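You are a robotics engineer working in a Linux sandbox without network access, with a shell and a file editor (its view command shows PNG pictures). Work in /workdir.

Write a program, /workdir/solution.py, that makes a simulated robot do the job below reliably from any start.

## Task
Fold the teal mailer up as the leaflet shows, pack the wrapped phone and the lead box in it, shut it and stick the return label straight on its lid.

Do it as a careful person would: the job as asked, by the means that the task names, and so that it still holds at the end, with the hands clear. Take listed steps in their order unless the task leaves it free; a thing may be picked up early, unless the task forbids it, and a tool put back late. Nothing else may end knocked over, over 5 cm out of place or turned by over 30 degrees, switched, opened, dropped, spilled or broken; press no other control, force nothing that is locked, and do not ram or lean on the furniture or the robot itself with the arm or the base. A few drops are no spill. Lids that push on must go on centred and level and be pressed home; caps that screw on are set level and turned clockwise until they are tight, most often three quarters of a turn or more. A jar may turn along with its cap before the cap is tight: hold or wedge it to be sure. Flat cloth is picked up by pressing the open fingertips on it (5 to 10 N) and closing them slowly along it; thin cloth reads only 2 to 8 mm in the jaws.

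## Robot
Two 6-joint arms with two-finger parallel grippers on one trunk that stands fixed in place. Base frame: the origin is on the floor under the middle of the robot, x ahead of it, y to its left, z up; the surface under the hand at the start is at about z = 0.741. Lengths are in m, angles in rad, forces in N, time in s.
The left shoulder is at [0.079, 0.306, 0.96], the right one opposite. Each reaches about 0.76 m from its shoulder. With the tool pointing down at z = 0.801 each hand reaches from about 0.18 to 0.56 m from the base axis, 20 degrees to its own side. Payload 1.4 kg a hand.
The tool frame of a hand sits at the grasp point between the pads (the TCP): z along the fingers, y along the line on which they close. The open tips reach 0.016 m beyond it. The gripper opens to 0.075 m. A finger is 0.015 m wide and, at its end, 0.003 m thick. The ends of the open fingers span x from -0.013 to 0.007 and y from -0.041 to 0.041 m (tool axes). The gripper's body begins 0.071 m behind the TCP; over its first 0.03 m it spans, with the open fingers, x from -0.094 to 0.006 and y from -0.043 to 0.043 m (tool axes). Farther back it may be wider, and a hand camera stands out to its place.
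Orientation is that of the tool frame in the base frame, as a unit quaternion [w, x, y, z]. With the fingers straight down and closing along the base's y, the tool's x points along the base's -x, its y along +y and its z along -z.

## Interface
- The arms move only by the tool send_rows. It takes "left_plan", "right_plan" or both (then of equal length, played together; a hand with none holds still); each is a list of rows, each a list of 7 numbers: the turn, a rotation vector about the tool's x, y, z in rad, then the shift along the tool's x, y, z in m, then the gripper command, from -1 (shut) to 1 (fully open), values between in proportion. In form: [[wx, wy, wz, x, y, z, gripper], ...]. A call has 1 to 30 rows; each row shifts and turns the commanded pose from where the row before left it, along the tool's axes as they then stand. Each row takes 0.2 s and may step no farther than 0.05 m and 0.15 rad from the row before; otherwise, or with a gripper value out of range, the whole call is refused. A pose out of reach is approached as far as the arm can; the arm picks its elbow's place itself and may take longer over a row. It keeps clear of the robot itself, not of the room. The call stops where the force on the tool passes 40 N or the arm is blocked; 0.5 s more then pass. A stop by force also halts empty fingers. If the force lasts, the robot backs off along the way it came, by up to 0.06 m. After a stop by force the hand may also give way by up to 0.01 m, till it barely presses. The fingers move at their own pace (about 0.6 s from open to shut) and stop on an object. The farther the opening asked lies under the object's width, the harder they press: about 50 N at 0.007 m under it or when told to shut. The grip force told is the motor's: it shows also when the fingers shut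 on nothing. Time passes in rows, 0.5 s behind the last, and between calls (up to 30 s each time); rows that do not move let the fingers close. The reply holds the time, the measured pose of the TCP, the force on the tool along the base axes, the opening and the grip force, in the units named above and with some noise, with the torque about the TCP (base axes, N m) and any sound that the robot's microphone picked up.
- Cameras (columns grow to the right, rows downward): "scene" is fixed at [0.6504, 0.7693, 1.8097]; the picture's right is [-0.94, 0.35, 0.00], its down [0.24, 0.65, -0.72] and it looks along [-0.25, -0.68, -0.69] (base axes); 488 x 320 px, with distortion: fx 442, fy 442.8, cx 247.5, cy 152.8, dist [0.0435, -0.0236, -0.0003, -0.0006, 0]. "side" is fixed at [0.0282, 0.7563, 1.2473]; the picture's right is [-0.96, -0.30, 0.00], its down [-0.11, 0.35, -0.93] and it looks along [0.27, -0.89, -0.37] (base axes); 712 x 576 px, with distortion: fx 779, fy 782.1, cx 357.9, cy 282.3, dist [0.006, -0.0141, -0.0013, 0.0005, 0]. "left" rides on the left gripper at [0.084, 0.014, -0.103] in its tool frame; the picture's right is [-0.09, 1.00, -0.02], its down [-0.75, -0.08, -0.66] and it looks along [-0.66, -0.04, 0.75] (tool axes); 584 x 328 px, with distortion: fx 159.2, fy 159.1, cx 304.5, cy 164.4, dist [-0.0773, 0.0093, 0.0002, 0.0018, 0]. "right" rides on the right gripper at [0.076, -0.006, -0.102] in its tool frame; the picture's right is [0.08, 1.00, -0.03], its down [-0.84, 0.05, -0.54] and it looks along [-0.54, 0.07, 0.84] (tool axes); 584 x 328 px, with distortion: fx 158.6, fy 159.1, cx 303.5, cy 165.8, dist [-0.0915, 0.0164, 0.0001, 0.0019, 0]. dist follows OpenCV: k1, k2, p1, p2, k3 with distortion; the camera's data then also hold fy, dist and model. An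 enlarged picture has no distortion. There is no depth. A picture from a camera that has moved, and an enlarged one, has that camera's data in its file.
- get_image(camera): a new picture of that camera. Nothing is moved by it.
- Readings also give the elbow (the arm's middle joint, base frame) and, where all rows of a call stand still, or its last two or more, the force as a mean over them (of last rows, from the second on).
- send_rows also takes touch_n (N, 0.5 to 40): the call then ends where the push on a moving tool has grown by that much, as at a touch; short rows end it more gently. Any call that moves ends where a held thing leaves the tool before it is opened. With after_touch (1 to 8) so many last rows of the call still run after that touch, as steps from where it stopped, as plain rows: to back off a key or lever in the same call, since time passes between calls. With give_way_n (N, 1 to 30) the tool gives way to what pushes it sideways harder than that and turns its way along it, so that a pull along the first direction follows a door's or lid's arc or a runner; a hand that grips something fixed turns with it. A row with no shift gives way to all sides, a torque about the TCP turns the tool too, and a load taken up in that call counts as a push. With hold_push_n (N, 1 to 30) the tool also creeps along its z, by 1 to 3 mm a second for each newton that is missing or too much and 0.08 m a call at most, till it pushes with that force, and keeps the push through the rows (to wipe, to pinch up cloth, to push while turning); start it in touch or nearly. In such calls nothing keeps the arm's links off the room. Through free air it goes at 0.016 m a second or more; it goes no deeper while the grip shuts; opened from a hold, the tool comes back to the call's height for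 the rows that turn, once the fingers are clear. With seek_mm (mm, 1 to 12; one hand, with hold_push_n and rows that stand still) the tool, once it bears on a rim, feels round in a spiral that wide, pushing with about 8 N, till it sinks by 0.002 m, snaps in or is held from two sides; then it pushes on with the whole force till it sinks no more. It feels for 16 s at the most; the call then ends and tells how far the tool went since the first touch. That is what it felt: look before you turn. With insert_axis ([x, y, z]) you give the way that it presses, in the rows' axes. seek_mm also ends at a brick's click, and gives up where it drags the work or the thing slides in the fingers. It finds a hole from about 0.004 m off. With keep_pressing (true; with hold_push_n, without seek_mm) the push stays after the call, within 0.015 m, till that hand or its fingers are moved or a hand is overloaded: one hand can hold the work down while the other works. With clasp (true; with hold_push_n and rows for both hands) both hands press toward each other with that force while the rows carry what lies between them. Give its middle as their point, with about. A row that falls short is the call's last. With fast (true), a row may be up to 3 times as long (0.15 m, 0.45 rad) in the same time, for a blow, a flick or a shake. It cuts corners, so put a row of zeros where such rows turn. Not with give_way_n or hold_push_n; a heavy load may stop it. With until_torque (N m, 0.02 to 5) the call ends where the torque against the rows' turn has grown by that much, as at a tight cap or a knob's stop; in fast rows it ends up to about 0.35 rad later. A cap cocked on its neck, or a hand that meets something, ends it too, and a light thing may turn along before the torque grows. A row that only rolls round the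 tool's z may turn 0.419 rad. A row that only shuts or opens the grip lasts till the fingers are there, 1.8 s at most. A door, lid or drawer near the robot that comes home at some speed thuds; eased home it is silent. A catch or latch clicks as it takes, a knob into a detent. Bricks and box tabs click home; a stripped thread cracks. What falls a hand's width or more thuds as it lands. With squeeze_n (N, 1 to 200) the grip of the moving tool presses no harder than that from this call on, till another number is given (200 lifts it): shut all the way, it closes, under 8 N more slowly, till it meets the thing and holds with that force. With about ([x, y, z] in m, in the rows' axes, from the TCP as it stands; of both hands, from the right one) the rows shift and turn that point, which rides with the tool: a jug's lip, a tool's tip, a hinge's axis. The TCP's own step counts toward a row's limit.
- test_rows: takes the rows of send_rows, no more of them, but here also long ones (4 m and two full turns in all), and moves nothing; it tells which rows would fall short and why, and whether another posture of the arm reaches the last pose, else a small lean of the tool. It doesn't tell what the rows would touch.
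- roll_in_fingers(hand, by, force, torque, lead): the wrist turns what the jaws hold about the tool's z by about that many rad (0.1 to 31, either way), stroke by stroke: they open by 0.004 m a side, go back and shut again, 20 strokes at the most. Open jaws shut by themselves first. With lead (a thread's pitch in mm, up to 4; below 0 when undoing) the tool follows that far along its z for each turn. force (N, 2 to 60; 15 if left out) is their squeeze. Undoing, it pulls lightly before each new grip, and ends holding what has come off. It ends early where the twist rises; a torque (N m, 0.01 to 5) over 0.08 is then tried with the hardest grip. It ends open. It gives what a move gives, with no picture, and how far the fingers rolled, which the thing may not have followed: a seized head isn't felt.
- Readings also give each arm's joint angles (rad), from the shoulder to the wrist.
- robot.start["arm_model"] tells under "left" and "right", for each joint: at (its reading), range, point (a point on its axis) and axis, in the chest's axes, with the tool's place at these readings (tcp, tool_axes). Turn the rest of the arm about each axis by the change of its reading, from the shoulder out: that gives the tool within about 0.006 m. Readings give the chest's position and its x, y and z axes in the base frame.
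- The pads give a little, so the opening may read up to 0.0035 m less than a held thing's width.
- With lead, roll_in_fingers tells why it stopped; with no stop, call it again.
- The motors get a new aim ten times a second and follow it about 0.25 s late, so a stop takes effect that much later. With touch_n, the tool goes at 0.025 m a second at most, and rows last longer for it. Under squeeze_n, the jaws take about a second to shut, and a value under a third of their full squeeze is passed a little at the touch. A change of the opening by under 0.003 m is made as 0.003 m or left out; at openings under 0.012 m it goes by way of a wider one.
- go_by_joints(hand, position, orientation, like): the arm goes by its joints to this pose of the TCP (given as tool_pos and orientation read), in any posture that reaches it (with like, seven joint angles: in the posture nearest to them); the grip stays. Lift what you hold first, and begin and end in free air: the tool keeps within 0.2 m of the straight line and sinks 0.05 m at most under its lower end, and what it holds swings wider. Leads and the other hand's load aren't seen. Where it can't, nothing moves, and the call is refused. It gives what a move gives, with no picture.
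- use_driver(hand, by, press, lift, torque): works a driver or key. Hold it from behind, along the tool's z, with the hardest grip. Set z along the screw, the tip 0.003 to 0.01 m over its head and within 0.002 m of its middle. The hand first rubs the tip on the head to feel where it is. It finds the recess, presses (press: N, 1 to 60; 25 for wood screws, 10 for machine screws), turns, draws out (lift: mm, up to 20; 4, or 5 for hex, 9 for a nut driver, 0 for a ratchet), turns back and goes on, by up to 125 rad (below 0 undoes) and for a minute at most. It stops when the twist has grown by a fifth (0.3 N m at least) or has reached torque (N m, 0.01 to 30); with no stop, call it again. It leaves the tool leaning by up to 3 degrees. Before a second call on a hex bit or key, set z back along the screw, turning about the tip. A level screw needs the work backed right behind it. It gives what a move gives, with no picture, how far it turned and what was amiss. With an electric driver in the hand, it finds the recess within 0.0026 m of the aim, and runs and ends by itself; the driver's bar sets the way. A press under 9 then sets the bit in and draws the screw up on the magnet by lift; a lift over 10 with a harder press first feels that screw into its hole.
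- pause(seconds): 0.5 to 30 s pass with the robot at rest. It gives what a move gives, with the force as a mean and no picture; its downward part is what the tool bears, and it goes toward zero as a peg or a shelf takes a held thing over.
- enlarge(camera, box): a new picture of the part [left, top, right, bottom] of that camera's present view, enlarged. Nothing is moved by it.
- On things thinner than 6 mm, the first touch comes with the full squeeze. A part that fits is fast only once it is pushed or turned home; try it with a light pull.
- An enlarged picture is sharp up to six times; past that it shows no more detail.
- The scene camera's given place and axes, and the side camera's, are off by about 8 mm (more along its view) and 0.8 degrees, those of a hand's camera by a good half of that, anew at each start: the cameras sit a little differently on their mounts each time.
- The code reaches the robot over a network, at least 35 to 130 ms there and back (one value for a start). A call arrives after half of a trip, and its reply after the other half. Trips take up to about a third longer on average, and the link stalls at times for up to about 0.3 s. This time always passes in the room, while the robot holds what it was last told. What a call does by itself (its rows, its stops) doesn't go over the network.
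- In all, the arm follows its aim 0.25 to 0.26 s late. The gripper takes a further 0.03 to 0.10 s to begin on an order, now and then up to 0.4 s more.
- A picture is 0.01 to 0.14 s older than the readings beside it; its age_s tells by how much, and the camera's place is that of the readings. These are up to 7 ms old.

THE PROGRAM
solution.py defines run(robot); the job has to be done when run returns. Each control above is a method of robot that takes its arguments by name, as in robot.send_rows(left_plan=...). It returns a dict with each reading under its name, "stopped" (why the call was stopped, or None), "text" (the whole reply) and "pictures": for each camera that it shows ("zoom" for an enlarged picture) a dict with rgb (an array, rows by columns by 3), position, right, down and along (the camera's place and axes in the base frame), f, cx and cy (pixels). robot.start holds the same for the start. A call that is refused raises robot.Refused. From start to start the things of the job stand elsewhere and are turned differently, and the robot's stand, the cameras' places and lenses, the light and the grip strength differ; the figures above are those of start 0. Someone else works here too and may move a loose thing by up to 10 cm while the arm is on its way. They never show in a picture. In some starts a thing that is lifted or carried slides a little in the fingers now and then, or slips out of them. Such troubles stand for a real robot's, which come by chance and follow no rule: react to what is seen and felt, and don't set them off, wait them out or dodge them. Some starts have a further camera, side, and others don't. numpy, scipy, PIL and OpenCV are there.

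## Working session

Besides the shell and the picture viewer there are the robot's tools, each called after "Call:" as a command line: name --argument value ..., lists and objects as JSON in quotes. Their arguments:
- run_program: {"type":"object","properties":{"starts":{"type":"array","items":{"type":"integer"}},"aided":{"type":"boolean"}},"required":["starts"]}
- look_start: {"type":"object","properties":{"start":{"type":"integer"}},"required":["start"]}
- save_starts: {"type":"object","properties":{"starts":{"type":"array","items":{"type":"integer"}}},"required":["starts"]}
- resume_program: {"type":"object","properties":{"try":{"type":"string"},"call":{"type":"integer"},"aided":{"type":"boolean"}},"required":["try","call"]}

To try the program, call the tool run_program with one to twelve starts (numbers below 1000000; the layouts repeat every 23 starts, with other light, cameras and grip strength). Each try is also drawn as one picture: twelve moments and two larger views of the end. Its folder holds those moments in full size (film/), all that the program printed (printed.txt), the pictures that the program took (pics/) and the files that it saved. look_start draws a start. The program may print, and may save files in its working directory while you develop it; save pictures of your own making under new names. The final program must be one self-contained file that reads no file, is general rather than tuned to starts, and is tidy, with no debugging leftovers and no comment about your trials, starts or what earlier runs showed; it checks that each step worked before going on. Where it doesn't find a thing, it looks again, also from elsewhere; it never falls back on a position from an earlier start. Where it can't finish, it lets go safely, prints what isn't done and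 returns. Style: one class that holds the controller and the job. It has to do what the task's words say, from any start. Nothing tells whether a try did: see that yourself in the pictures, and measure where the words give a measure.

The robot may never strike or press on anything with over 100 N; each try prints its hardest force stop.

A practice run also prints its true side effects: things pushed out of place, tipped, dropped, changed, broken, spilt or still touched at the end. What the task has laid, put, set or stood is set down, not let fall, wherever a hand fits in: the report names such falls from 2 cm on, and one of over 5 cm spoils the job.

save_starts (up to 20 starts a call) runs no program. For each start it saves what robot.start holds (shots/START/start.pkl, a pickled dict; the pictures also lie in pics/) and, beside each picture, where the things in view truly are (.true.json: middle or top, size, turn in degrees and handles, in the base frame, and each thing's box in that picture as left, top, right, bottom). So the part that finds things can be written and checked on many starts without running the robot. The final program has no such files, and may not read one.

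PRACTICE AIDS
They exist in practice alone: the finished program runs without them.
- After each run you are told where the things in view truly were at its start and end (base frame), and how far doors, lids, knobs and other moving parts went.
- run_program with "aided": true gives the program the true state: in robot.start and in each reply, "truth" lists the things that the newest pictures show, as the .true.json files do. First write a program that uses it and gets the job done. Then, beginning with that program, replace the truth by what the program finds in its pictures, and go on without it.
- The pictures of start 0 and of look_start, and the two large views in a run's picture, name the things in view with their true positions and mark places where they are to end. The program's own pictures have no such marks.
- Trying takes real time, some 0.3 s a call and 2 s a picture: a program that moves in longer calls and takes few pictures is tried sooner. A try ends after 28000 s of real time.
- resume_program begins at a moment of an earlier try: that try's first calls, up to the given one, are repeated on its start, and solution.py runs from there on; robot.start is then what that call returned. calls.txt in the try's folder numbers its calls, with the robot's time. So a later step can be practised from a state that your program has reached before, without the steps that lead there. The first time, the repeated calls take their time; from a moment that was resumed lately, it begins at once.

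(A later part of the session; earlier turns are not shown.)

```bash
cd /workdir/src; wc -l *.py; cat e_fold.py
```

```text
   310 a_head.py
   308 b_ctl.py
    18 build.py
   308 c_see.py
   193 d_things.py
   114 dev.py
   559 e_fold.py
   139 f_label.py
    15 final.py
   118 g_job.py
  1979 lib.py
   109 off.py
     7 rep.py
    11 tfind.py
    14 tlook.py
     4 tmp0.py
    44 x_exp.py
  4250 total

    # ------------------------------------------------------------ folding

    def ready(self, *hands):
        """Bring hands to where they overlook the mailer, with the fingers out of the line of sight."""
        for hand in hands:
            self.fly(hand, self.at(hand, 205, max(-85, 260 - self.box[0, 3]), 140, 3,
                                   np.clip((self.box[0, 3] - 340) / 6, 0, 12)), 110)

    def drag(self):
        """Slide the blank to the work place with a hand on each outer wall."""
        shift, spots = self.bench @ inv(self.box), {}
        for hand in HANDS:
            options = [self.at(hand, 120, v, 1, 10, back, roll).pose
                       for v, roll, back in product((-10, 35, 85), (90, 60), (0, 10, 20, 30))
                       if v < 56 or not self.folds["back wall"]]
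            spots[hand] = min(options, key=lambda spot: round(sum(
                self.shortfall(hand, raised(frame, height)) for frame in (spot, shift @ spot) for height in (0, 50))))
            self.fly(hand, Aim(raised(spots[hand], 20), 0), 90)
        self.move_both({hand: [spots[hand], Aim(spots[hand], 0, (0, 0, -3))] for hand in HANDS}, 40)
        ends = {hand: shift @ self.tip(hand) for hand in HANDS}
        aims = {hand: shift @ spots[hand] for hand in HANDS}
        for _ in range(3):
            self.move_both({hand: [Aim(aims[hand], 0, (0, 0, -3))] for hand in HANDS}, 40)
            aims = {hand: pose((ends[hand] - self.tip(hand))[:3, 3].clip(-15, 15) * (0.8, 0.8, 0)) @ aims[hand]
                    for hand in HANDS}
        self.move_both({hand: [shift @ spots[hand], raised(shift @ spots[hand], 90)] for hand in HANDS})
        self.box = self.bench
        self.look()

    def tow(self):
        """Slide the mailer to the work place by its upright front wall."""
        hand = min(HANDS, key=lambda hand: round(self.shortfall(hand, self.wall_grip(hand, height=80).pose)))
        self.take_front_wall(hand)
        self.move(hand, self.wall_grip(hand))
        self.box = self.bench
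        self.move(hand, self.wall_grip(hand, height=6), speed=40)
        self.leave_front_wall(hand)
        self.ready(*HANDS)
        self.look()

    def shove(self):
        """Slide the shut mailer to the work place with the left fingertips on its lid."""
        def pads(w, force=0):
            return self.at("left", 0, -10, w, 0, 20, 0, 70, push=(0, 0, -force))

        self.fly("left", pads(80), 110)
        self.move("left", pads(58), pads(58, 4), speed=40)
        self.box = self.bench
        self.move("left", pads(58, 4), pads(58), pads(80), speed=40)
        self.ready("left")
        self.look(hands=["left"])

    def put_in_place(self, tolerance=35):
        """Bring the mailer to the work place, if it lies farther from it than a tolerance and can be taken hold of."""
        if 20 < self.folds["lid"] <= 85:
            return
        for _ in range(4):
            if distance(self.box, self.bench) < tolerance:
                return
            slide = self.shove if self.folds["lid"] > 85 else self.tow if self.folds["front wall"] > 68 else self.drag
            slide()
        if distance(self.box, self.bench) > 35:
            raise Unfinished("the mailer could not be slid to where both hands reach it")

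    def hold(self, hand, u, v, out, back, roll, force, height=80):
        """Press the card onto the table with shut fingers, leaning back farther if the reach asks for it."""
        while back < 45 and self.box[0, 3] + v > 420 and self.shortfall(hand, self.at(hand, u, v, 40, out, back, roll).pose) > 1:
            back += 4
        spot = self.at(hand, u, v, 2, out, back, roll).pose
        self.fly(hand, Aim(raised(spot, 20), 0), height)
        self.move(hand, spot, Aim(spot, 0, (0, 0, -force)), speed=40)

    def let_go(self, hand):
        spot = self.arms[hand].goal
        self.move(hand, spot, raised(spot, 20), speed=60)

    def bite(self, tilt, angle=32):
        """Turn the flat left wing up by its edge, which sticks to a pad that was seated on the table; the angle reached."""
        hand = "left"

        def pad(turn, beyond, above=0, force=0, press=0):
            reach, height = 82.5 + 50 * cos(turn) + beyond, 50 * sin(turn) + 6 * sin(tilt) + above
            return self.at(hand, reach, 174, height, 8 - 0.4 * turn, tilt, 0, 20, 1, (-force, 0, -press))

        self.fly(hand, pad(0, 6, 10), 30)
        self.settle(hand)
        self.move(hand, pad(0, 6, -1.5), pad(0, 6, -1.5, 0, 3), speed=18)
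        self.move(hand, *[pad(0, -3, -1.5, force, 3) for force in (0, 2, 4, 6)], speed=18)
        for force in (8, 10, 12):
            if self.box[:3, 0] @ (self.tip(hand) - pad(0, 0).pose)[:3, 3] >= 0:
                break
            self.move(hand, pad(0, -3, -1.5, force, 3))
        self.move(hand, pad(0, -3, -1.5, 5, 4), pad(0, -3, -1.5, 5, 18), pad(0, -3, -1.5, 6, 18))
        self.move(hand, pad(0, -3, 0, 6))
        seat, turn, reached = self.tip(hand)[2, 3], 0, 0
        while turn < angle + 10 and reached < angle - 3:
            turn += np.clip((angle - reached) / 3, 2, 8)
            self.move(hand, pad(turn, -3, 0, 6), speed=15)
            rise = np.degrees(np.arcsin(np.clip((self.tip(hand)[2, 3] - seat) / 46, 0, 1)))
            if norm((self.tip(hand) - pad(rise, -3).pose)[:2, 3]) > 12:
                break
            reached = rise
        self.move(hand, pad(turn, -3, 0, 3), pad(turn, 0), pad(turn / 2, 14, 12), pad(turn / 2, 24, 12), speed=40)
        self.shot(half=30, p=self.tip(hand)[:3, 3], save=False);self.note('bite',tilt,reached,'rest',self.ang('left lid wing'))
        return reached

    def scoop(self, tilt):
        """Catch the raised edge of the left wing with shut fingers, and roll them in under it."""
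        hand, low = "left", 6 * sin(tilt) - 1

        def fingers(u, w, out, force=0, press=0):
            return self.at(hand, u, 174, low + w, out, tilt, push=(-force, 0, -press))

        self.move(hand, fingers(141, 12, 18), speed=60)
        self.settle(hand)
        self.move(hand, fingers(141, 0, 18), fingers(141, 0, 18, 0, 2),
                  *[fingers(131, 0, 18, force, 2) for force in (0, 2, 4, 5)], speed=18)
        self.move(hand, fingers(129, 8, 26, 3), fingers(122, 13, 46), speed=18)
        self.move(hand, self.at(hand, 114, 172, 10, 60, 20), speed=30)
        self.shot(half=60, p=self.tip(hand)[:3, 3], save=False);self.where(hand, 'scoop')

    def overlap(self, touch, name, angle):
        """How far shut fingers would sink into a panel's outer face, were it folded by an angle, and that way."""
        index = NAMES.index(name)
        frame = self.box @ panel_frames({**self.folds, name: angle})[index]
        points = apply(inv(frame), self.bulk(Aim(touch, 0))[:2 * len(FINGER)])
        return CARD + points[panel_at(points) == index, 2].max(initial=-99), frame[:3, 2]

    def against(self, hand, name, angle, spot, lean):
        """An aim that lays the shut fingers on a panel's outer face, were it folded by an angle."""
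        frame = self.box @ panel_frames({**self.folds, name: angle})[NAMES.index(name)]
        touch = pose(apply(frame, (SIDE[hand] * spot[0], spot[1], 0)), self.at(hand, 0, 0, 0, *lean).pose[:3, :3])
        depth, inward = self.overlap(touch, name, angle)
        touch = pose(-depth * inward) @ touch
        return Aim(raised(touch, max(0, self.box[2, 3] + 6 - touch[2, 3])), 0)

    def crease(self, hand, name, finger, start, turn):
        """Fold a panel well over and hold it there, so that it springs back only to about square."""
        self.move(hand, *[finger(angle) for angle in np.linspace(start, turn, 8)], speed=50)
        aim = turn
        for _ in range(4):
            angles = np.arange(turn + 5, turn - 40, -1)
            felt = next((angle for angle in angles if self.overlap(self.tip(hand), name, angle)[0] > 0), turn - 40)
            if felt > turn - 2 or aim > turn + 28:
                break
            aim += min(1.3 * (turn - felt), 14)
            self.move(hand, finger(aim), speed=50)
        self.wait(3)
        self.shot(save=False);self.where(hand, 'over %.0f' % turn)

    def press_wall(self, hand, name, finger, start, turn, force):
        """Fold a wall over till its ears bear on the sides, and press it on from there."""
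        self.move(hand, *[finger(angle) for angle in np.linspace(start, turn, 7)], speed=50)
        push = self.box[:3, :3] @ (0, -0.55 * force * PANELS[name].outward[1], -force)
        self.move(hand, finger(turn)._replace(push=push))
        self.wait(3)
        self.shot(save=False);self.where(hand, 'pressed %.0f' % force)
        self.move(hand, *[finger(angle) for angle in (turn, 135, 110, 85, 70)], speed=70)

    def raise_back_wall(self):
        """Get the left fingers under the lid by way of its wing, and sweep the back wall up."""
        hand = "left"
        tilt = next((tilt for tilt in range(0, 36, 3)
                     if self.shortfall(hand, self.at(hand, 100, 174, 30, -6, tilt).pose) < 0.5), 36)
        self.hold("right", 60, 175, 20, 15, 0, 16)
        self.watch(hand)
        self.fly(hand, self.at(hand, 130, 174, 40, 8, tilt, 0, 20), 70)
        if any(self.bite(tilt) > 20 for _ in range(3)):
            self.scoop(tilt)
            self.let_go("right")
            self.hold("right", -20, -34, 25, 10, 90, 12)
            path = [(70, 168, 9, 62, 20), (70, 155, 22, 69, 14), (70, 130, 42, 72, 6), (70, 105, 56, 72, 0),
                    (70, 80, 60, 72, 0), (70, 55, 52, 68, -2), (70, 25, 40, 64, -4), (70, 63, 48, 66, -2),
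                    (70, 100, 30, 68, 3), (165, 100, 50, 55, 12)]
            self.move(hand, *[self.at(hand, *point) for point in path], speed=40)
        self.let_go("right")
        self.ready(*HANDS)
        self.folds.update({"back wall": 48, "left lid wing": 19})
        self.look("back wall", "left lid wing")

    def crease_back_wall(self):
        hand = "left"

        def finger(angle):
            return self.against(hand, "back wall", angle, (68, np.interp(angle, (85, 160), (103, 110))), (np.interp(angle, (70, 130), (70, 60)), -3, 0))

        self.hold("right", -22, -92, 5, 38, 90, 12, 50)
        self.watch(hand)
        way_in = [self.at(hand, *point) for point in ((180, 60, 80, 40, 10), (165, 108, 42, 60, 10), (70, 105, 30, 62, 5))]
        self.move(hand, *way_in)
        self.move(hand, self.at(hand, 70, 88, 50, 68, 0), speed=50)
        self.press_wall(hand, "back wall", finger, 85, 160, 11)
        self.move(hand, *way_in[::-1])
        self.let_go("right")
        self.ready(*HANDS)
        self.folds.update({"back wall": 85, "left back ear": -10, "right back ear": -10})
        self.look("back wall")

    def turned(self, aim, point, axes):
        """An aim turned about a point of the mailer's frame."""
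        return aim._replace(pose=self.box @ pose(point, axes) @ pose(np.negative(point)) @ inv(self.box) @ aim.pose)

    def on_wing(self, hand, u, w, out, gap, forward, fold=0):
        """An aim with a wing of the upright lid between the fingers, were the lid tilted forward and the wing folded."""
        aim = self.turned(self.at(hand, u, 56, w, out, 0, 90, gap), (SIDE[hand] * 82.5, 56, 0), rz(-SIDE[hand] * fold))
        return self.turned(aim, (0, 56, 0), rx(forward))

    def raise_front_wall(self):
        """Tip the mailer by the lid's right wing, so that the left fingers get under the front wall."""
        hand, tilt = "left", self.folds["back wall"] - 87

        def wing(u, w, gap, forward=tilt):
            return self.on_wing("right", u, w, 45, gap, forward)

        def edge(angle, gap=0, radius=32):
            return self.turned(self.at(hand, 62, -56, radius, 10, 0, 90, gap), (0, -56, 0), rx(90 - angle))

        upright = wing(114, 126, 0, 6)
        self.move("right", wing(160, 150, 60), wing(114, 126, 60))
        self.watch(hand)
        self.grip("right", 13)
        self.squeeze("right", 15)
        self.move("right", upright, self.turned(upright, (138, 0, 0), ry(12)), speed=40)
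        self.fly(hand, self.at(hand, 62, -140, 22, 5, 30, 90, 60, -1), 90)
        self.move(hand, self.at(hand, 62, -92, 22, 5, 43, 90, 60, -1), speed=50)
        self.move_both({"right": [upright], hand: [self.at(hand, 62, -88, 23, 5, 43, 90, 30, -1)]}, speed=40)
        self.move(hand, self.at(hand, 62, -88, 21, 5, 43, 90, 13, -1), speed=20)
        self.squeeze(hand, 25)
        self.move_both({"right": [wing(114, 126, 0)], hand: [edge(47)]}, speed=50)
        self.release("right", 60)
        self.move("right", wing(165, 150, 60), speed=70)
        self.move(hand, *[edge(angle) for angle in (65, 85, 105)], speed=50)
        self.move(hand, *[edge(angle) for angle in (85, 65)], speed=50)
        self.release(hand, 30)
        self.move(hand, edge(65, 30, 80), self.at(hand, 90, -120, 90, 30, 20, 90))
        self.ready(*HANDS)
        self.folds["front wall"] = 50
        self.look("front wall")

    def crease_front_wall(self):
        hand = "left"

        def finger(angle):
            return self.against(hand, "front wall", angle, (68, -np.interp(angle, (45, 90), (106, 100))), (42, 20, 90))

        self.hold("right", 0, 22, 42, 10, 90, 12, 100)
        self.watch(hand)
        start = 38
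        self.move(hand, self.at(hand, 90, -125, 90, 42, 20, 90), self.at(hand, 68, -125, 35, 42, 20, 90), finger(start))
        self.press_wall(hand, "front wall", finger, start, 157, 0.8)
        self.let_go("right")
        self.ready(*HANDS)
        self.folds["front wall"] = 85
        self.look("front wall", "left front ear", "right front ear")

    def fold_ear(self, hand, end, turn=151):
        """Sweep an ear inward, low down and with the very fingertips, so that its wall stays up."""
        name, sign = f"{hand} {end} ear", 1 if end == "back" else -1
        # Along the ear's turn: its angle, the finger's place on the flat blank, and its lean out and back.
        course = np.transpose({"back": [(-15, 129, 82, 50, 26), (50, 129, 70, 50, 26), (90, 129, 68, 48, 28), (140, 129, 67, 30, 38)],
                               "front": [(-15, 131, 72, 48, 24), (50, 130, 68, 52, 20), (90, 129, 68, 53, 16), (140, 129, 67, 52, 15)]}[end])

        def finger(angle):
            u, v, out, back = (np.interp(angle, course[0], values) for values in course[1:])
            return self.against(hand, name, angle, (u, sign * v), (out, back, 0))

        def beside(aim, outward, upward):
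            return Aim(pose(self.box[:3, :3] @ (outward * SIDE[hand], 0, upward)) @ aim.pose, 0)

        self.folds["back wall"] = min(self.folds["back wall"], 90 if self.folds[OTHER[hand] + " outer wall"] > 85 else 76)
        start = self.folds[name] - 15
        self.move(hand, beside(finger(start), 35, 40), finger(start))
        self.crease(hand, name, finger, start, turn)
        self.move(hand, *[finger(angle) for angle in np.linspace(turn, 60, 5)[1:]], speed=60)
        self.move(hand, beside(finger(60), 45, 40))
        self.folds[name] = 0.57 * turn

    def wall_grip(self, hand, gap=0, press=0, height=4):
        """An aim with the front wall between the fingers, one of which stands on the base."""
        return self.at(hand, 47, -56 - gap / 12, height, 28, 1.5, 90, gap, push=(0, 0, -press))

    def take_front_wall(self, hand):
        self.fly(hand, self.wall_grip(hand, 40, height=75), 80)
        self.watch(OTHER[hand])
        self.move(hand, self.wall_grip(hand, 40, height=25), self.wall_grip(hand, 13, height=6), speed=60)
        self.settle(hand)
        self.watch(OTHER[hand])
        self.squeeze(hand, 3)
        self.move(hand, self.wall_grip(hand), self.wall_grip(hand, press=8), speed=20)
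        self.squeeze(hand, 30)
        self.folds["front wall"] = 88

    def leave_front_wall(self, hand):
        self.move(hand, self.arms[hand].goal)
        self.release(hand, 24)
        self.move(hand, raised(self.arms[hand].goal, 80))

    def flatten_wing(self, hand):
        """Bend a wing back to where it is out of the way of the ear and the side."""
        tilt, fold = self.folds["back wall"] - 87, self.folds[hand + " lid wing"]
        self.move(hand, self.on_wing(hand, 160, 140, 40, 60, tilt), self.on_wing(hand, 118, 120, 33, 60, tilt),
                  self.on_wing(hand, 118, 120, 33, 13, tilt, fold / 2))
        self.squeeze(hand, 15)
        self.move(hand, *[self.on_wing(hand, 118, 120, 33, 0, 12, angle) for angle in (0, -16, -32)], speed=40)
        self.wait(2)
        self.move(hand, self.on_wing(hand, 118, 120, 33, 0, 0), speed=40)
        self.release(hand, 60)
        self.move(hand, self.on_wing(hand, 165, 140, 40, 60, 0), speed=70)
        self.ready(hand)
        self.folds[hand + " lid wing"] = 0
        self.look(hands=[hand])

    def fold_ears(self, hand):
        self.take_front_wall(OTHER[hand])
        self.look(hands=[hand])
        if self.folds[hand + " lid wing"] > 5:
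            self.flatten_wing(hand)
        for end in ("back", "front"):
            if self.folds[f"{hand} {end} ear"] < EAR_FOLD:
                self.fold_ear(hand, end)
        self.leave_front_wall(OTHER[hand])
        self.ready(*HANDS)
        self.look(f"{hand} back ear", f"{hand} front ear")

    def straddle(self, hand, outer, bend):
        """The inner finger on a side's inner wall, and the outer finger behind its outer wall, at these folds."""
        out = np.interp(outer + bend, (90, 135, 180, 265), (48, 40, 28, 0))
        u = 91 + 58 * cos(outer) + 40 * cos(outer + bend) - 6 * sin(bend / 2) ** 2
        w = 58 * sin(outer) + 40 * sin(outer + bend) + 3 * sin(bend)
        upto = min(outer, 90)
        gap = min((95 + 58 * cos(upto) - u) / cos(out), ((95 - u) * sin(upto) + w * cos(upto)) / sin(upto + out))
        return self.at(hand, u, -8, w, out, min(40, 12 + (outer + bend) / 7), 0, np.clip(gap, 14 * (bend > 20), OPEN), -1)

    def side_grip(self, hand, press=0, tip=0, v=9, w=7, gap=0):
        """An aim with a side's two ears between the fingers, which stand on the card; tipped to that side."""
        aim = self.at(hand, 89, v, w, 0, 35, 0, gap, push=(0, 0, -press))
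        return self.turned(aim, (SIDE[hand] * 91, 0, 0), ry(SIDE[hand] * tip))

    def right_back_wall(self, hand):
        """Draw the back wall upright again by its ear."""
        def ear(angle, gap=0, press=0, w=32):
            return self.turned(self.side_grip(hand, press, v=21, w=w, gap=gap), (0, 56, 0), rx(angle - 90))

        self.take_front_wall(OTHER[hand])
        self.look(hands=[hand])
        start = self.folds["back wall"]
        self.fly(hand, ear(start, 34, w=65), 100)
        self.move(hand, ear(start, 34), ear(start, 13), speed=50)
        self.squeeze(hand, 10)
        self.move(hand, ear(84, press=3), ear(94, press=6), speed=20)
        self.see(hand, 'drawn')
        self.move(hand, ear(90))
        self.leave_side(hand)
        self.leave_front_wall(OTHER[hand])
        self.ready(*HANDS)
        self.folds["back wall"] = 84
        self.look()

    def take_side(self, hand):
        """Hold the mailer down by one side; loose ears sink with the fingers, and so draw their walls upright."""
        self.fly(hand, self.side_grip(hand, v=-10, w=80, gap=34), 100)
        self.watch(OTHER[hand])
        self.move(hand, self.side_grip(hand, w=11, gap=34), speed=50)
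        self.watch(OTHER[hand])
        low = self.trial('low')  # dev
        for height in (9.5, 12, 14, 16, 18):
            if low: height = 5  # dev
            if not self.arms[hand].gap:
                self.move(hand, self.side_grip(hand))
                self.release(hand, 20)
            self.move(hand, self.side_grip(hand, w=height, gap=20), speed=50)
            self.settle(hand)
            self.where(hand, 'set %.1f' % height)
            self.squeeze(hand, 15)
            self.move(hand, self.side_grip(hand, 2), self.side_grip(hand, 10), speed=20)
            self.folds.update({"front wall": 87, "back wall": 87})
            self.look(hands=[OTHER[hand]])
            if low: return  # dev
            if self.folds["front wall"] > 82 and self.folds["back wall"] > 84.5:
                return

    def leave_side(self, hand):
        self.move(hand, self.arms[hand].goal)
        self.release(hand, 30)
        self.move(hand, self.side_grip(hand, v=-10, w=80, gap=30))

    def raise_side(self, hand):
        """Tip the held mailer, so that the fingers get under a flat side, and sweep that up."""
        other, outside = OTHER[hand], self.at(hand, 222, -8, 30, 35, 15, 0)
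        sweep = [self.straddle(hand, outer, 14) for outer in (25, 40, 55, 70, 80, 92)]
        self.move(other, self.side_grip(other, 1, 11), speed=30)
        self.fly(hand, outside, 110)
        self.move(hand, self.at(hand, 186, -8, 18, 45, 15, 0), speed=50)
        self.move(other, self.side_grip(other, 1), self.side_grip(other, 10), speed=30)
        self.move(hand, *sweep, speed=35)
        self.see(hand, 'raised', -1)
        self.move(hand, *sweep[::-1], outside, speed=60)
        self.ready(hand)
        self.folds[hand + " outer wall"] = 50
        self.look(hand + " outer wall", hands=[hand], or_else=[{hand + " outer wall": 3, hand + " wall top": 26}])

    def roll_side(self, hand):
        """Bend a raised side over its ears, and crease its narrow top by closing the fingers round that corner."""
        def jaws(gap, press=0, force=0.8, u=92, w=43):
            return self.at(hand, u, -8, w, 50, 25, 0, gap, 1, (-force, 0, -press))

        if self.folds[hand + " inner wall"] > 45:
            way = [jaws(OPEN, 0, *stage) for stage in ((0, 150, 25), (0, 126, 23), (0.5, 113, 35), ())]
        else:
            way = [self.at(hand, 222, -8, 40, 35, 15, 0)] + [self.straddle(hand, outer, 14) for outer in (25, 40, 55, 70, 80)]
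            way += [self.straddle(hand, 92, bend) for bend in (15, 35, 55)]
        self.fly(hand, way[0], 130)
        self.move(hand, *way, speed=35)
        self.see(hand, 'b55', -1)
        self.move(hand, jaws(48), jaws(30, 2), speed=15)
        self.see(hand, 'j30', -1)
        self.move(hand, jaws(15, 6), speed=15)
        self.see(hand, 'j18', -1)
        self.move(hand, jaws(30, 1), jaws(50), self.straddle(hand, 92, 90)._replace(push=jaws(50).push), speed=30)
        self.see(hand, 'bent', -1)

    def fold_side(self, hand):
        """Roll a side over its ears and home, while the other hand holds the opposite side."""
        other, ears = OTHER[hand], [hand + " front ear", hand + " back ear"]
        parts = [f"{hand} {part}" for part in ("outer wall", "wall top", "inner wall")]
        loose = self.folds[other + " outer wall"] < 85
        if min(self.folds[ear] for ear in ears) < EAR_FOLD:
            self.fold_ears(hand)
        if loose and self.folds["back wall"] < 82:
            self.right_back_wall(other)
        self.take_side(other)
        if self.folds[parts[0]] < 30:
            self.raise_side(hand)
        if self.folds[parts[0]] < 30:
            self.folds.update(dict.fromkeys(ears, EAR_FOLD - 7))
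            self.leave_side(other)
            return self.ready(other)
        self.roll_side(hand)
        if loose:
            self.release(other, 13)  # the walls now hang by their ears, and make way for the inner wall
        self.lock_side(hand)
        self.leave_side(other)
        self.ready(*HANDS)
        self.folds.update(dict.fromkeys(parts + ears, 90))
        self.look(or_else=[dict(zip(parts, (52, 46, 60)))])

    def lock_side(self, hand):
        """Pinch a side's inner wall to its outer wall, and pull it down till its tabs click."""
        def pinch(w, gap=0, press=0):
            return self.at(hand, 91, -2, w, 0, 38, 0, gap, push=(0, 0, -press))

        clicks = self.clicks
        self.move(hand, *[self.straddle(hand, 90, bend)._replace(push=(0, 0, -2)) for bend in (112, 135, 155)], speed=35)
        self.move(hand, pinch(26, 13), speed=20)
        for force in (6, 14, 30):
            self.squeeze(hand, force)
            self.wait(1)
            if 4 < self.opening(hand) < 8:
                self.move(hand, pinch(18, press=9 + force / 2), speed=10)
                self.see(hand, 'down')
                self.move(hand, pinch(18))
            if self.clicks >= clicks + 2:
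                break
        self.release(hand, 13)
        self.move(hand, pinch(22, 50))
        self.fly(hand, self.at(hand, 100, -40, 100, 10, 30, 0, 60), 90)

    def fold_wing(self, hand):
        """Sweep a wing round with one finger, and pinch it toward the lid with the other behind that."""
        def finger(angle, radius=38, gap=None):
            depth = radius * sin(angle)
            gap = gap or max(14, depth + 10)
            aim = self.at(hand, 86 + radius * cos(angle), 58 - min(depth, gap), 112, 52, 0, 90, gap, -1)
            return self.turned(aim, (0, 56, 58), rx(5))

        last = finger(140, 42 if self.folds[hand + " lid wing"] < 60 else 50, 13)
        self.take_front_wall(OTHER[hand])
        self.move(hand, self.at(hand, 165, 20, 120, 45, 5, 90, 14), self.at(hand, 160, 80, 110, 52, 0, 90, 14))
        self.move(hand, finger(-35, 48), *map(finger, (0, 20, 40, 65, 90, 110, 130)),
                  last._replace(push=self.box[:3, :3] @ (-SIDE[hand], 0, 0.6)), speed=35)
        self.see(hand, 'wing', -1)
        self.wait(3)
        self.move(hand, finger(140, 42, 50), finger(90, 50, 70), finger(45, 75, 70), speed=50)
        self.move(hand, self.at(hand, 165, 20, 120, 45, 5, 90, 50))
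        self.leave_front_wall(OTHER[hand])
        self.ready(*HANDS)
        self.folds[hand + " lid wing"] = 90
        self.look("lid", hand + " lid wing")

    def on_tuck(self, u, lid, tuck, radius, back, gap, finger, push):
        """An aim for the left hand on the tuck flap, were the lid and the flap folded by these angles."""
        v = 56 - 110 * sin(lid) - radius * sin(lid + tuck)
        w = 58 + 110 * cos(lid) + radius * cos(lid + tuck)
        return self.turned(self.at("left", u, v, w, 30, 0, 90, gap, finger, push), (0, v, w), rx(back))

    def crease_tuck(self):
        """Pinch the tuck flap and bend it over while bearing down, so that the mailer stays put."""
        hand = "left"

        def pinch(lid, tuck, gap=0, radius=25, push=(0, 0, 0)):
            return self.on_tuck(15, lid, tuck, radius, lid + tuck, gap, 0, push)

        lid = self.folds["lid"] + self.folds["back wall"] - 90
        self.fly(hand, pinch(lid, 0, 50, 70), 240)
        self.move(hand, pinch(lid, 0, 50), pinch(lid, 0, 13), speed=60)
        self.watch("right")
        self.squeeze(hand, 30)
        self.move(hand, pinch(-2, 0, push=(0, 0, -8)), pinch(-6, 25, push=(0, 1.5, -8)), pinch(-9, 50, push=(0, 1.5, -8)), speed=40)
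        self.move(hand, pinch(-12, 80, push=(0, 1.5, -8)), pinch(-14, 104, push=(0, 1.5, -8)), speed=40)
        self.wait(2)
        self.see(hand, '100')
        self.move(hand, pinch(-7, 85, push=(0, 1, -6)), pinch(0, 60), speed=40)
        self.release(hand, 30)
        self.move(hand, pinch(0, 60, 30, 75))
        self.ready(hand)
        self.folds["tuck flap"] = 60
        self.look("lid", "tuck flap")

    def shut_lid(self):
        """Pinch the tuck flap toward the lid, swing both down, let the flap go inside the front wall and press it home.

        The right fingers lie behind the back wall meanwhile, so that the mailer cannot slide out of the pinch.
        """
        hand = "left"

        def wedge(lid, tuck=108, radius=37, slant=27, spare=0, inward=0.8, onward=1):
            back = min(lid - slant, 45)
            gap = min(OPEN, (radius * sin(tuck) + 1.5) / cos(back - lid) + spare)
            return self.on_tuck(-30, lid, tuck, radius, back, gap, -1, rx(lid + 19) @ (0, -onward, -inward))

        def press(w, back, gap, force):
            return self.turned(self.at(hand, -30, -15, w, 30, 0, 90, gap, 1, (0, 0, -force)), (0, -15, w), rx(back))

        behind = [self.at("right", *point) for point in ((175, 50, 90, 40), (140, 76, 45, 47), (40, 75, 36, 48))]
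        lid, tuck = self.folds["lid"] + self.folds["back wall"] - 90, self.folds["tuck flap"]
        lids = np.linspace(lid, np.clip(lid, 23, 45), 4)
        self.fly(hand, wedge(lid, tuck - 20, 43, -10, 25, 0, 0), 220)
        self.settle(hand)
        self.watch("right")
        self.move("right", *behind)
        self.move("right", self.at("right", 40, 68, 36, 48), speed=30)
        self.move(hand, wedge(lid, tuck, 42, -8, 16, 1, 0), wedge(lids[1], 80, 41, 6, 8, 2.1, 0.2),
                  wedge(lids[2], 97, 39, 18, 6, 1.9, 0.4), wedge(lids[3], inward=1.5, onward=0.7), speed=30)
        self.see(hand, 'seat', -1)
        self.move(hand, *map(wedge, np.linspace(lids[3], 72, 7)[1:]), speed=30)
        self.see(hand, 'l72', -1)
        self.move(hand, press(79, 28, 42, 2), press(77, 0, 48, 2), press(76, 0, 70, 2), speed=30)
        self.move(hand, press(60, 0, 70, 2), press(58, 0, 70, 6), speed=20)
        self.see(hand, 'press', 1)
        self.move("right", *behind[::-1])
        self.let_go(hand)
        self.ready(*HANDS)
        self.wait(3)
        self.folds.update({"lid": 91, "tuck flap": 88})
        self.peek('free')
        self.look("lid", or_else=[{"lid": lid, "tuck flap": tuck} for lid, tuck in product((35, 55), (45, 75))])
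        if self.folds["lid"] < 70:
            self.look("lid", "tuck flap")
```

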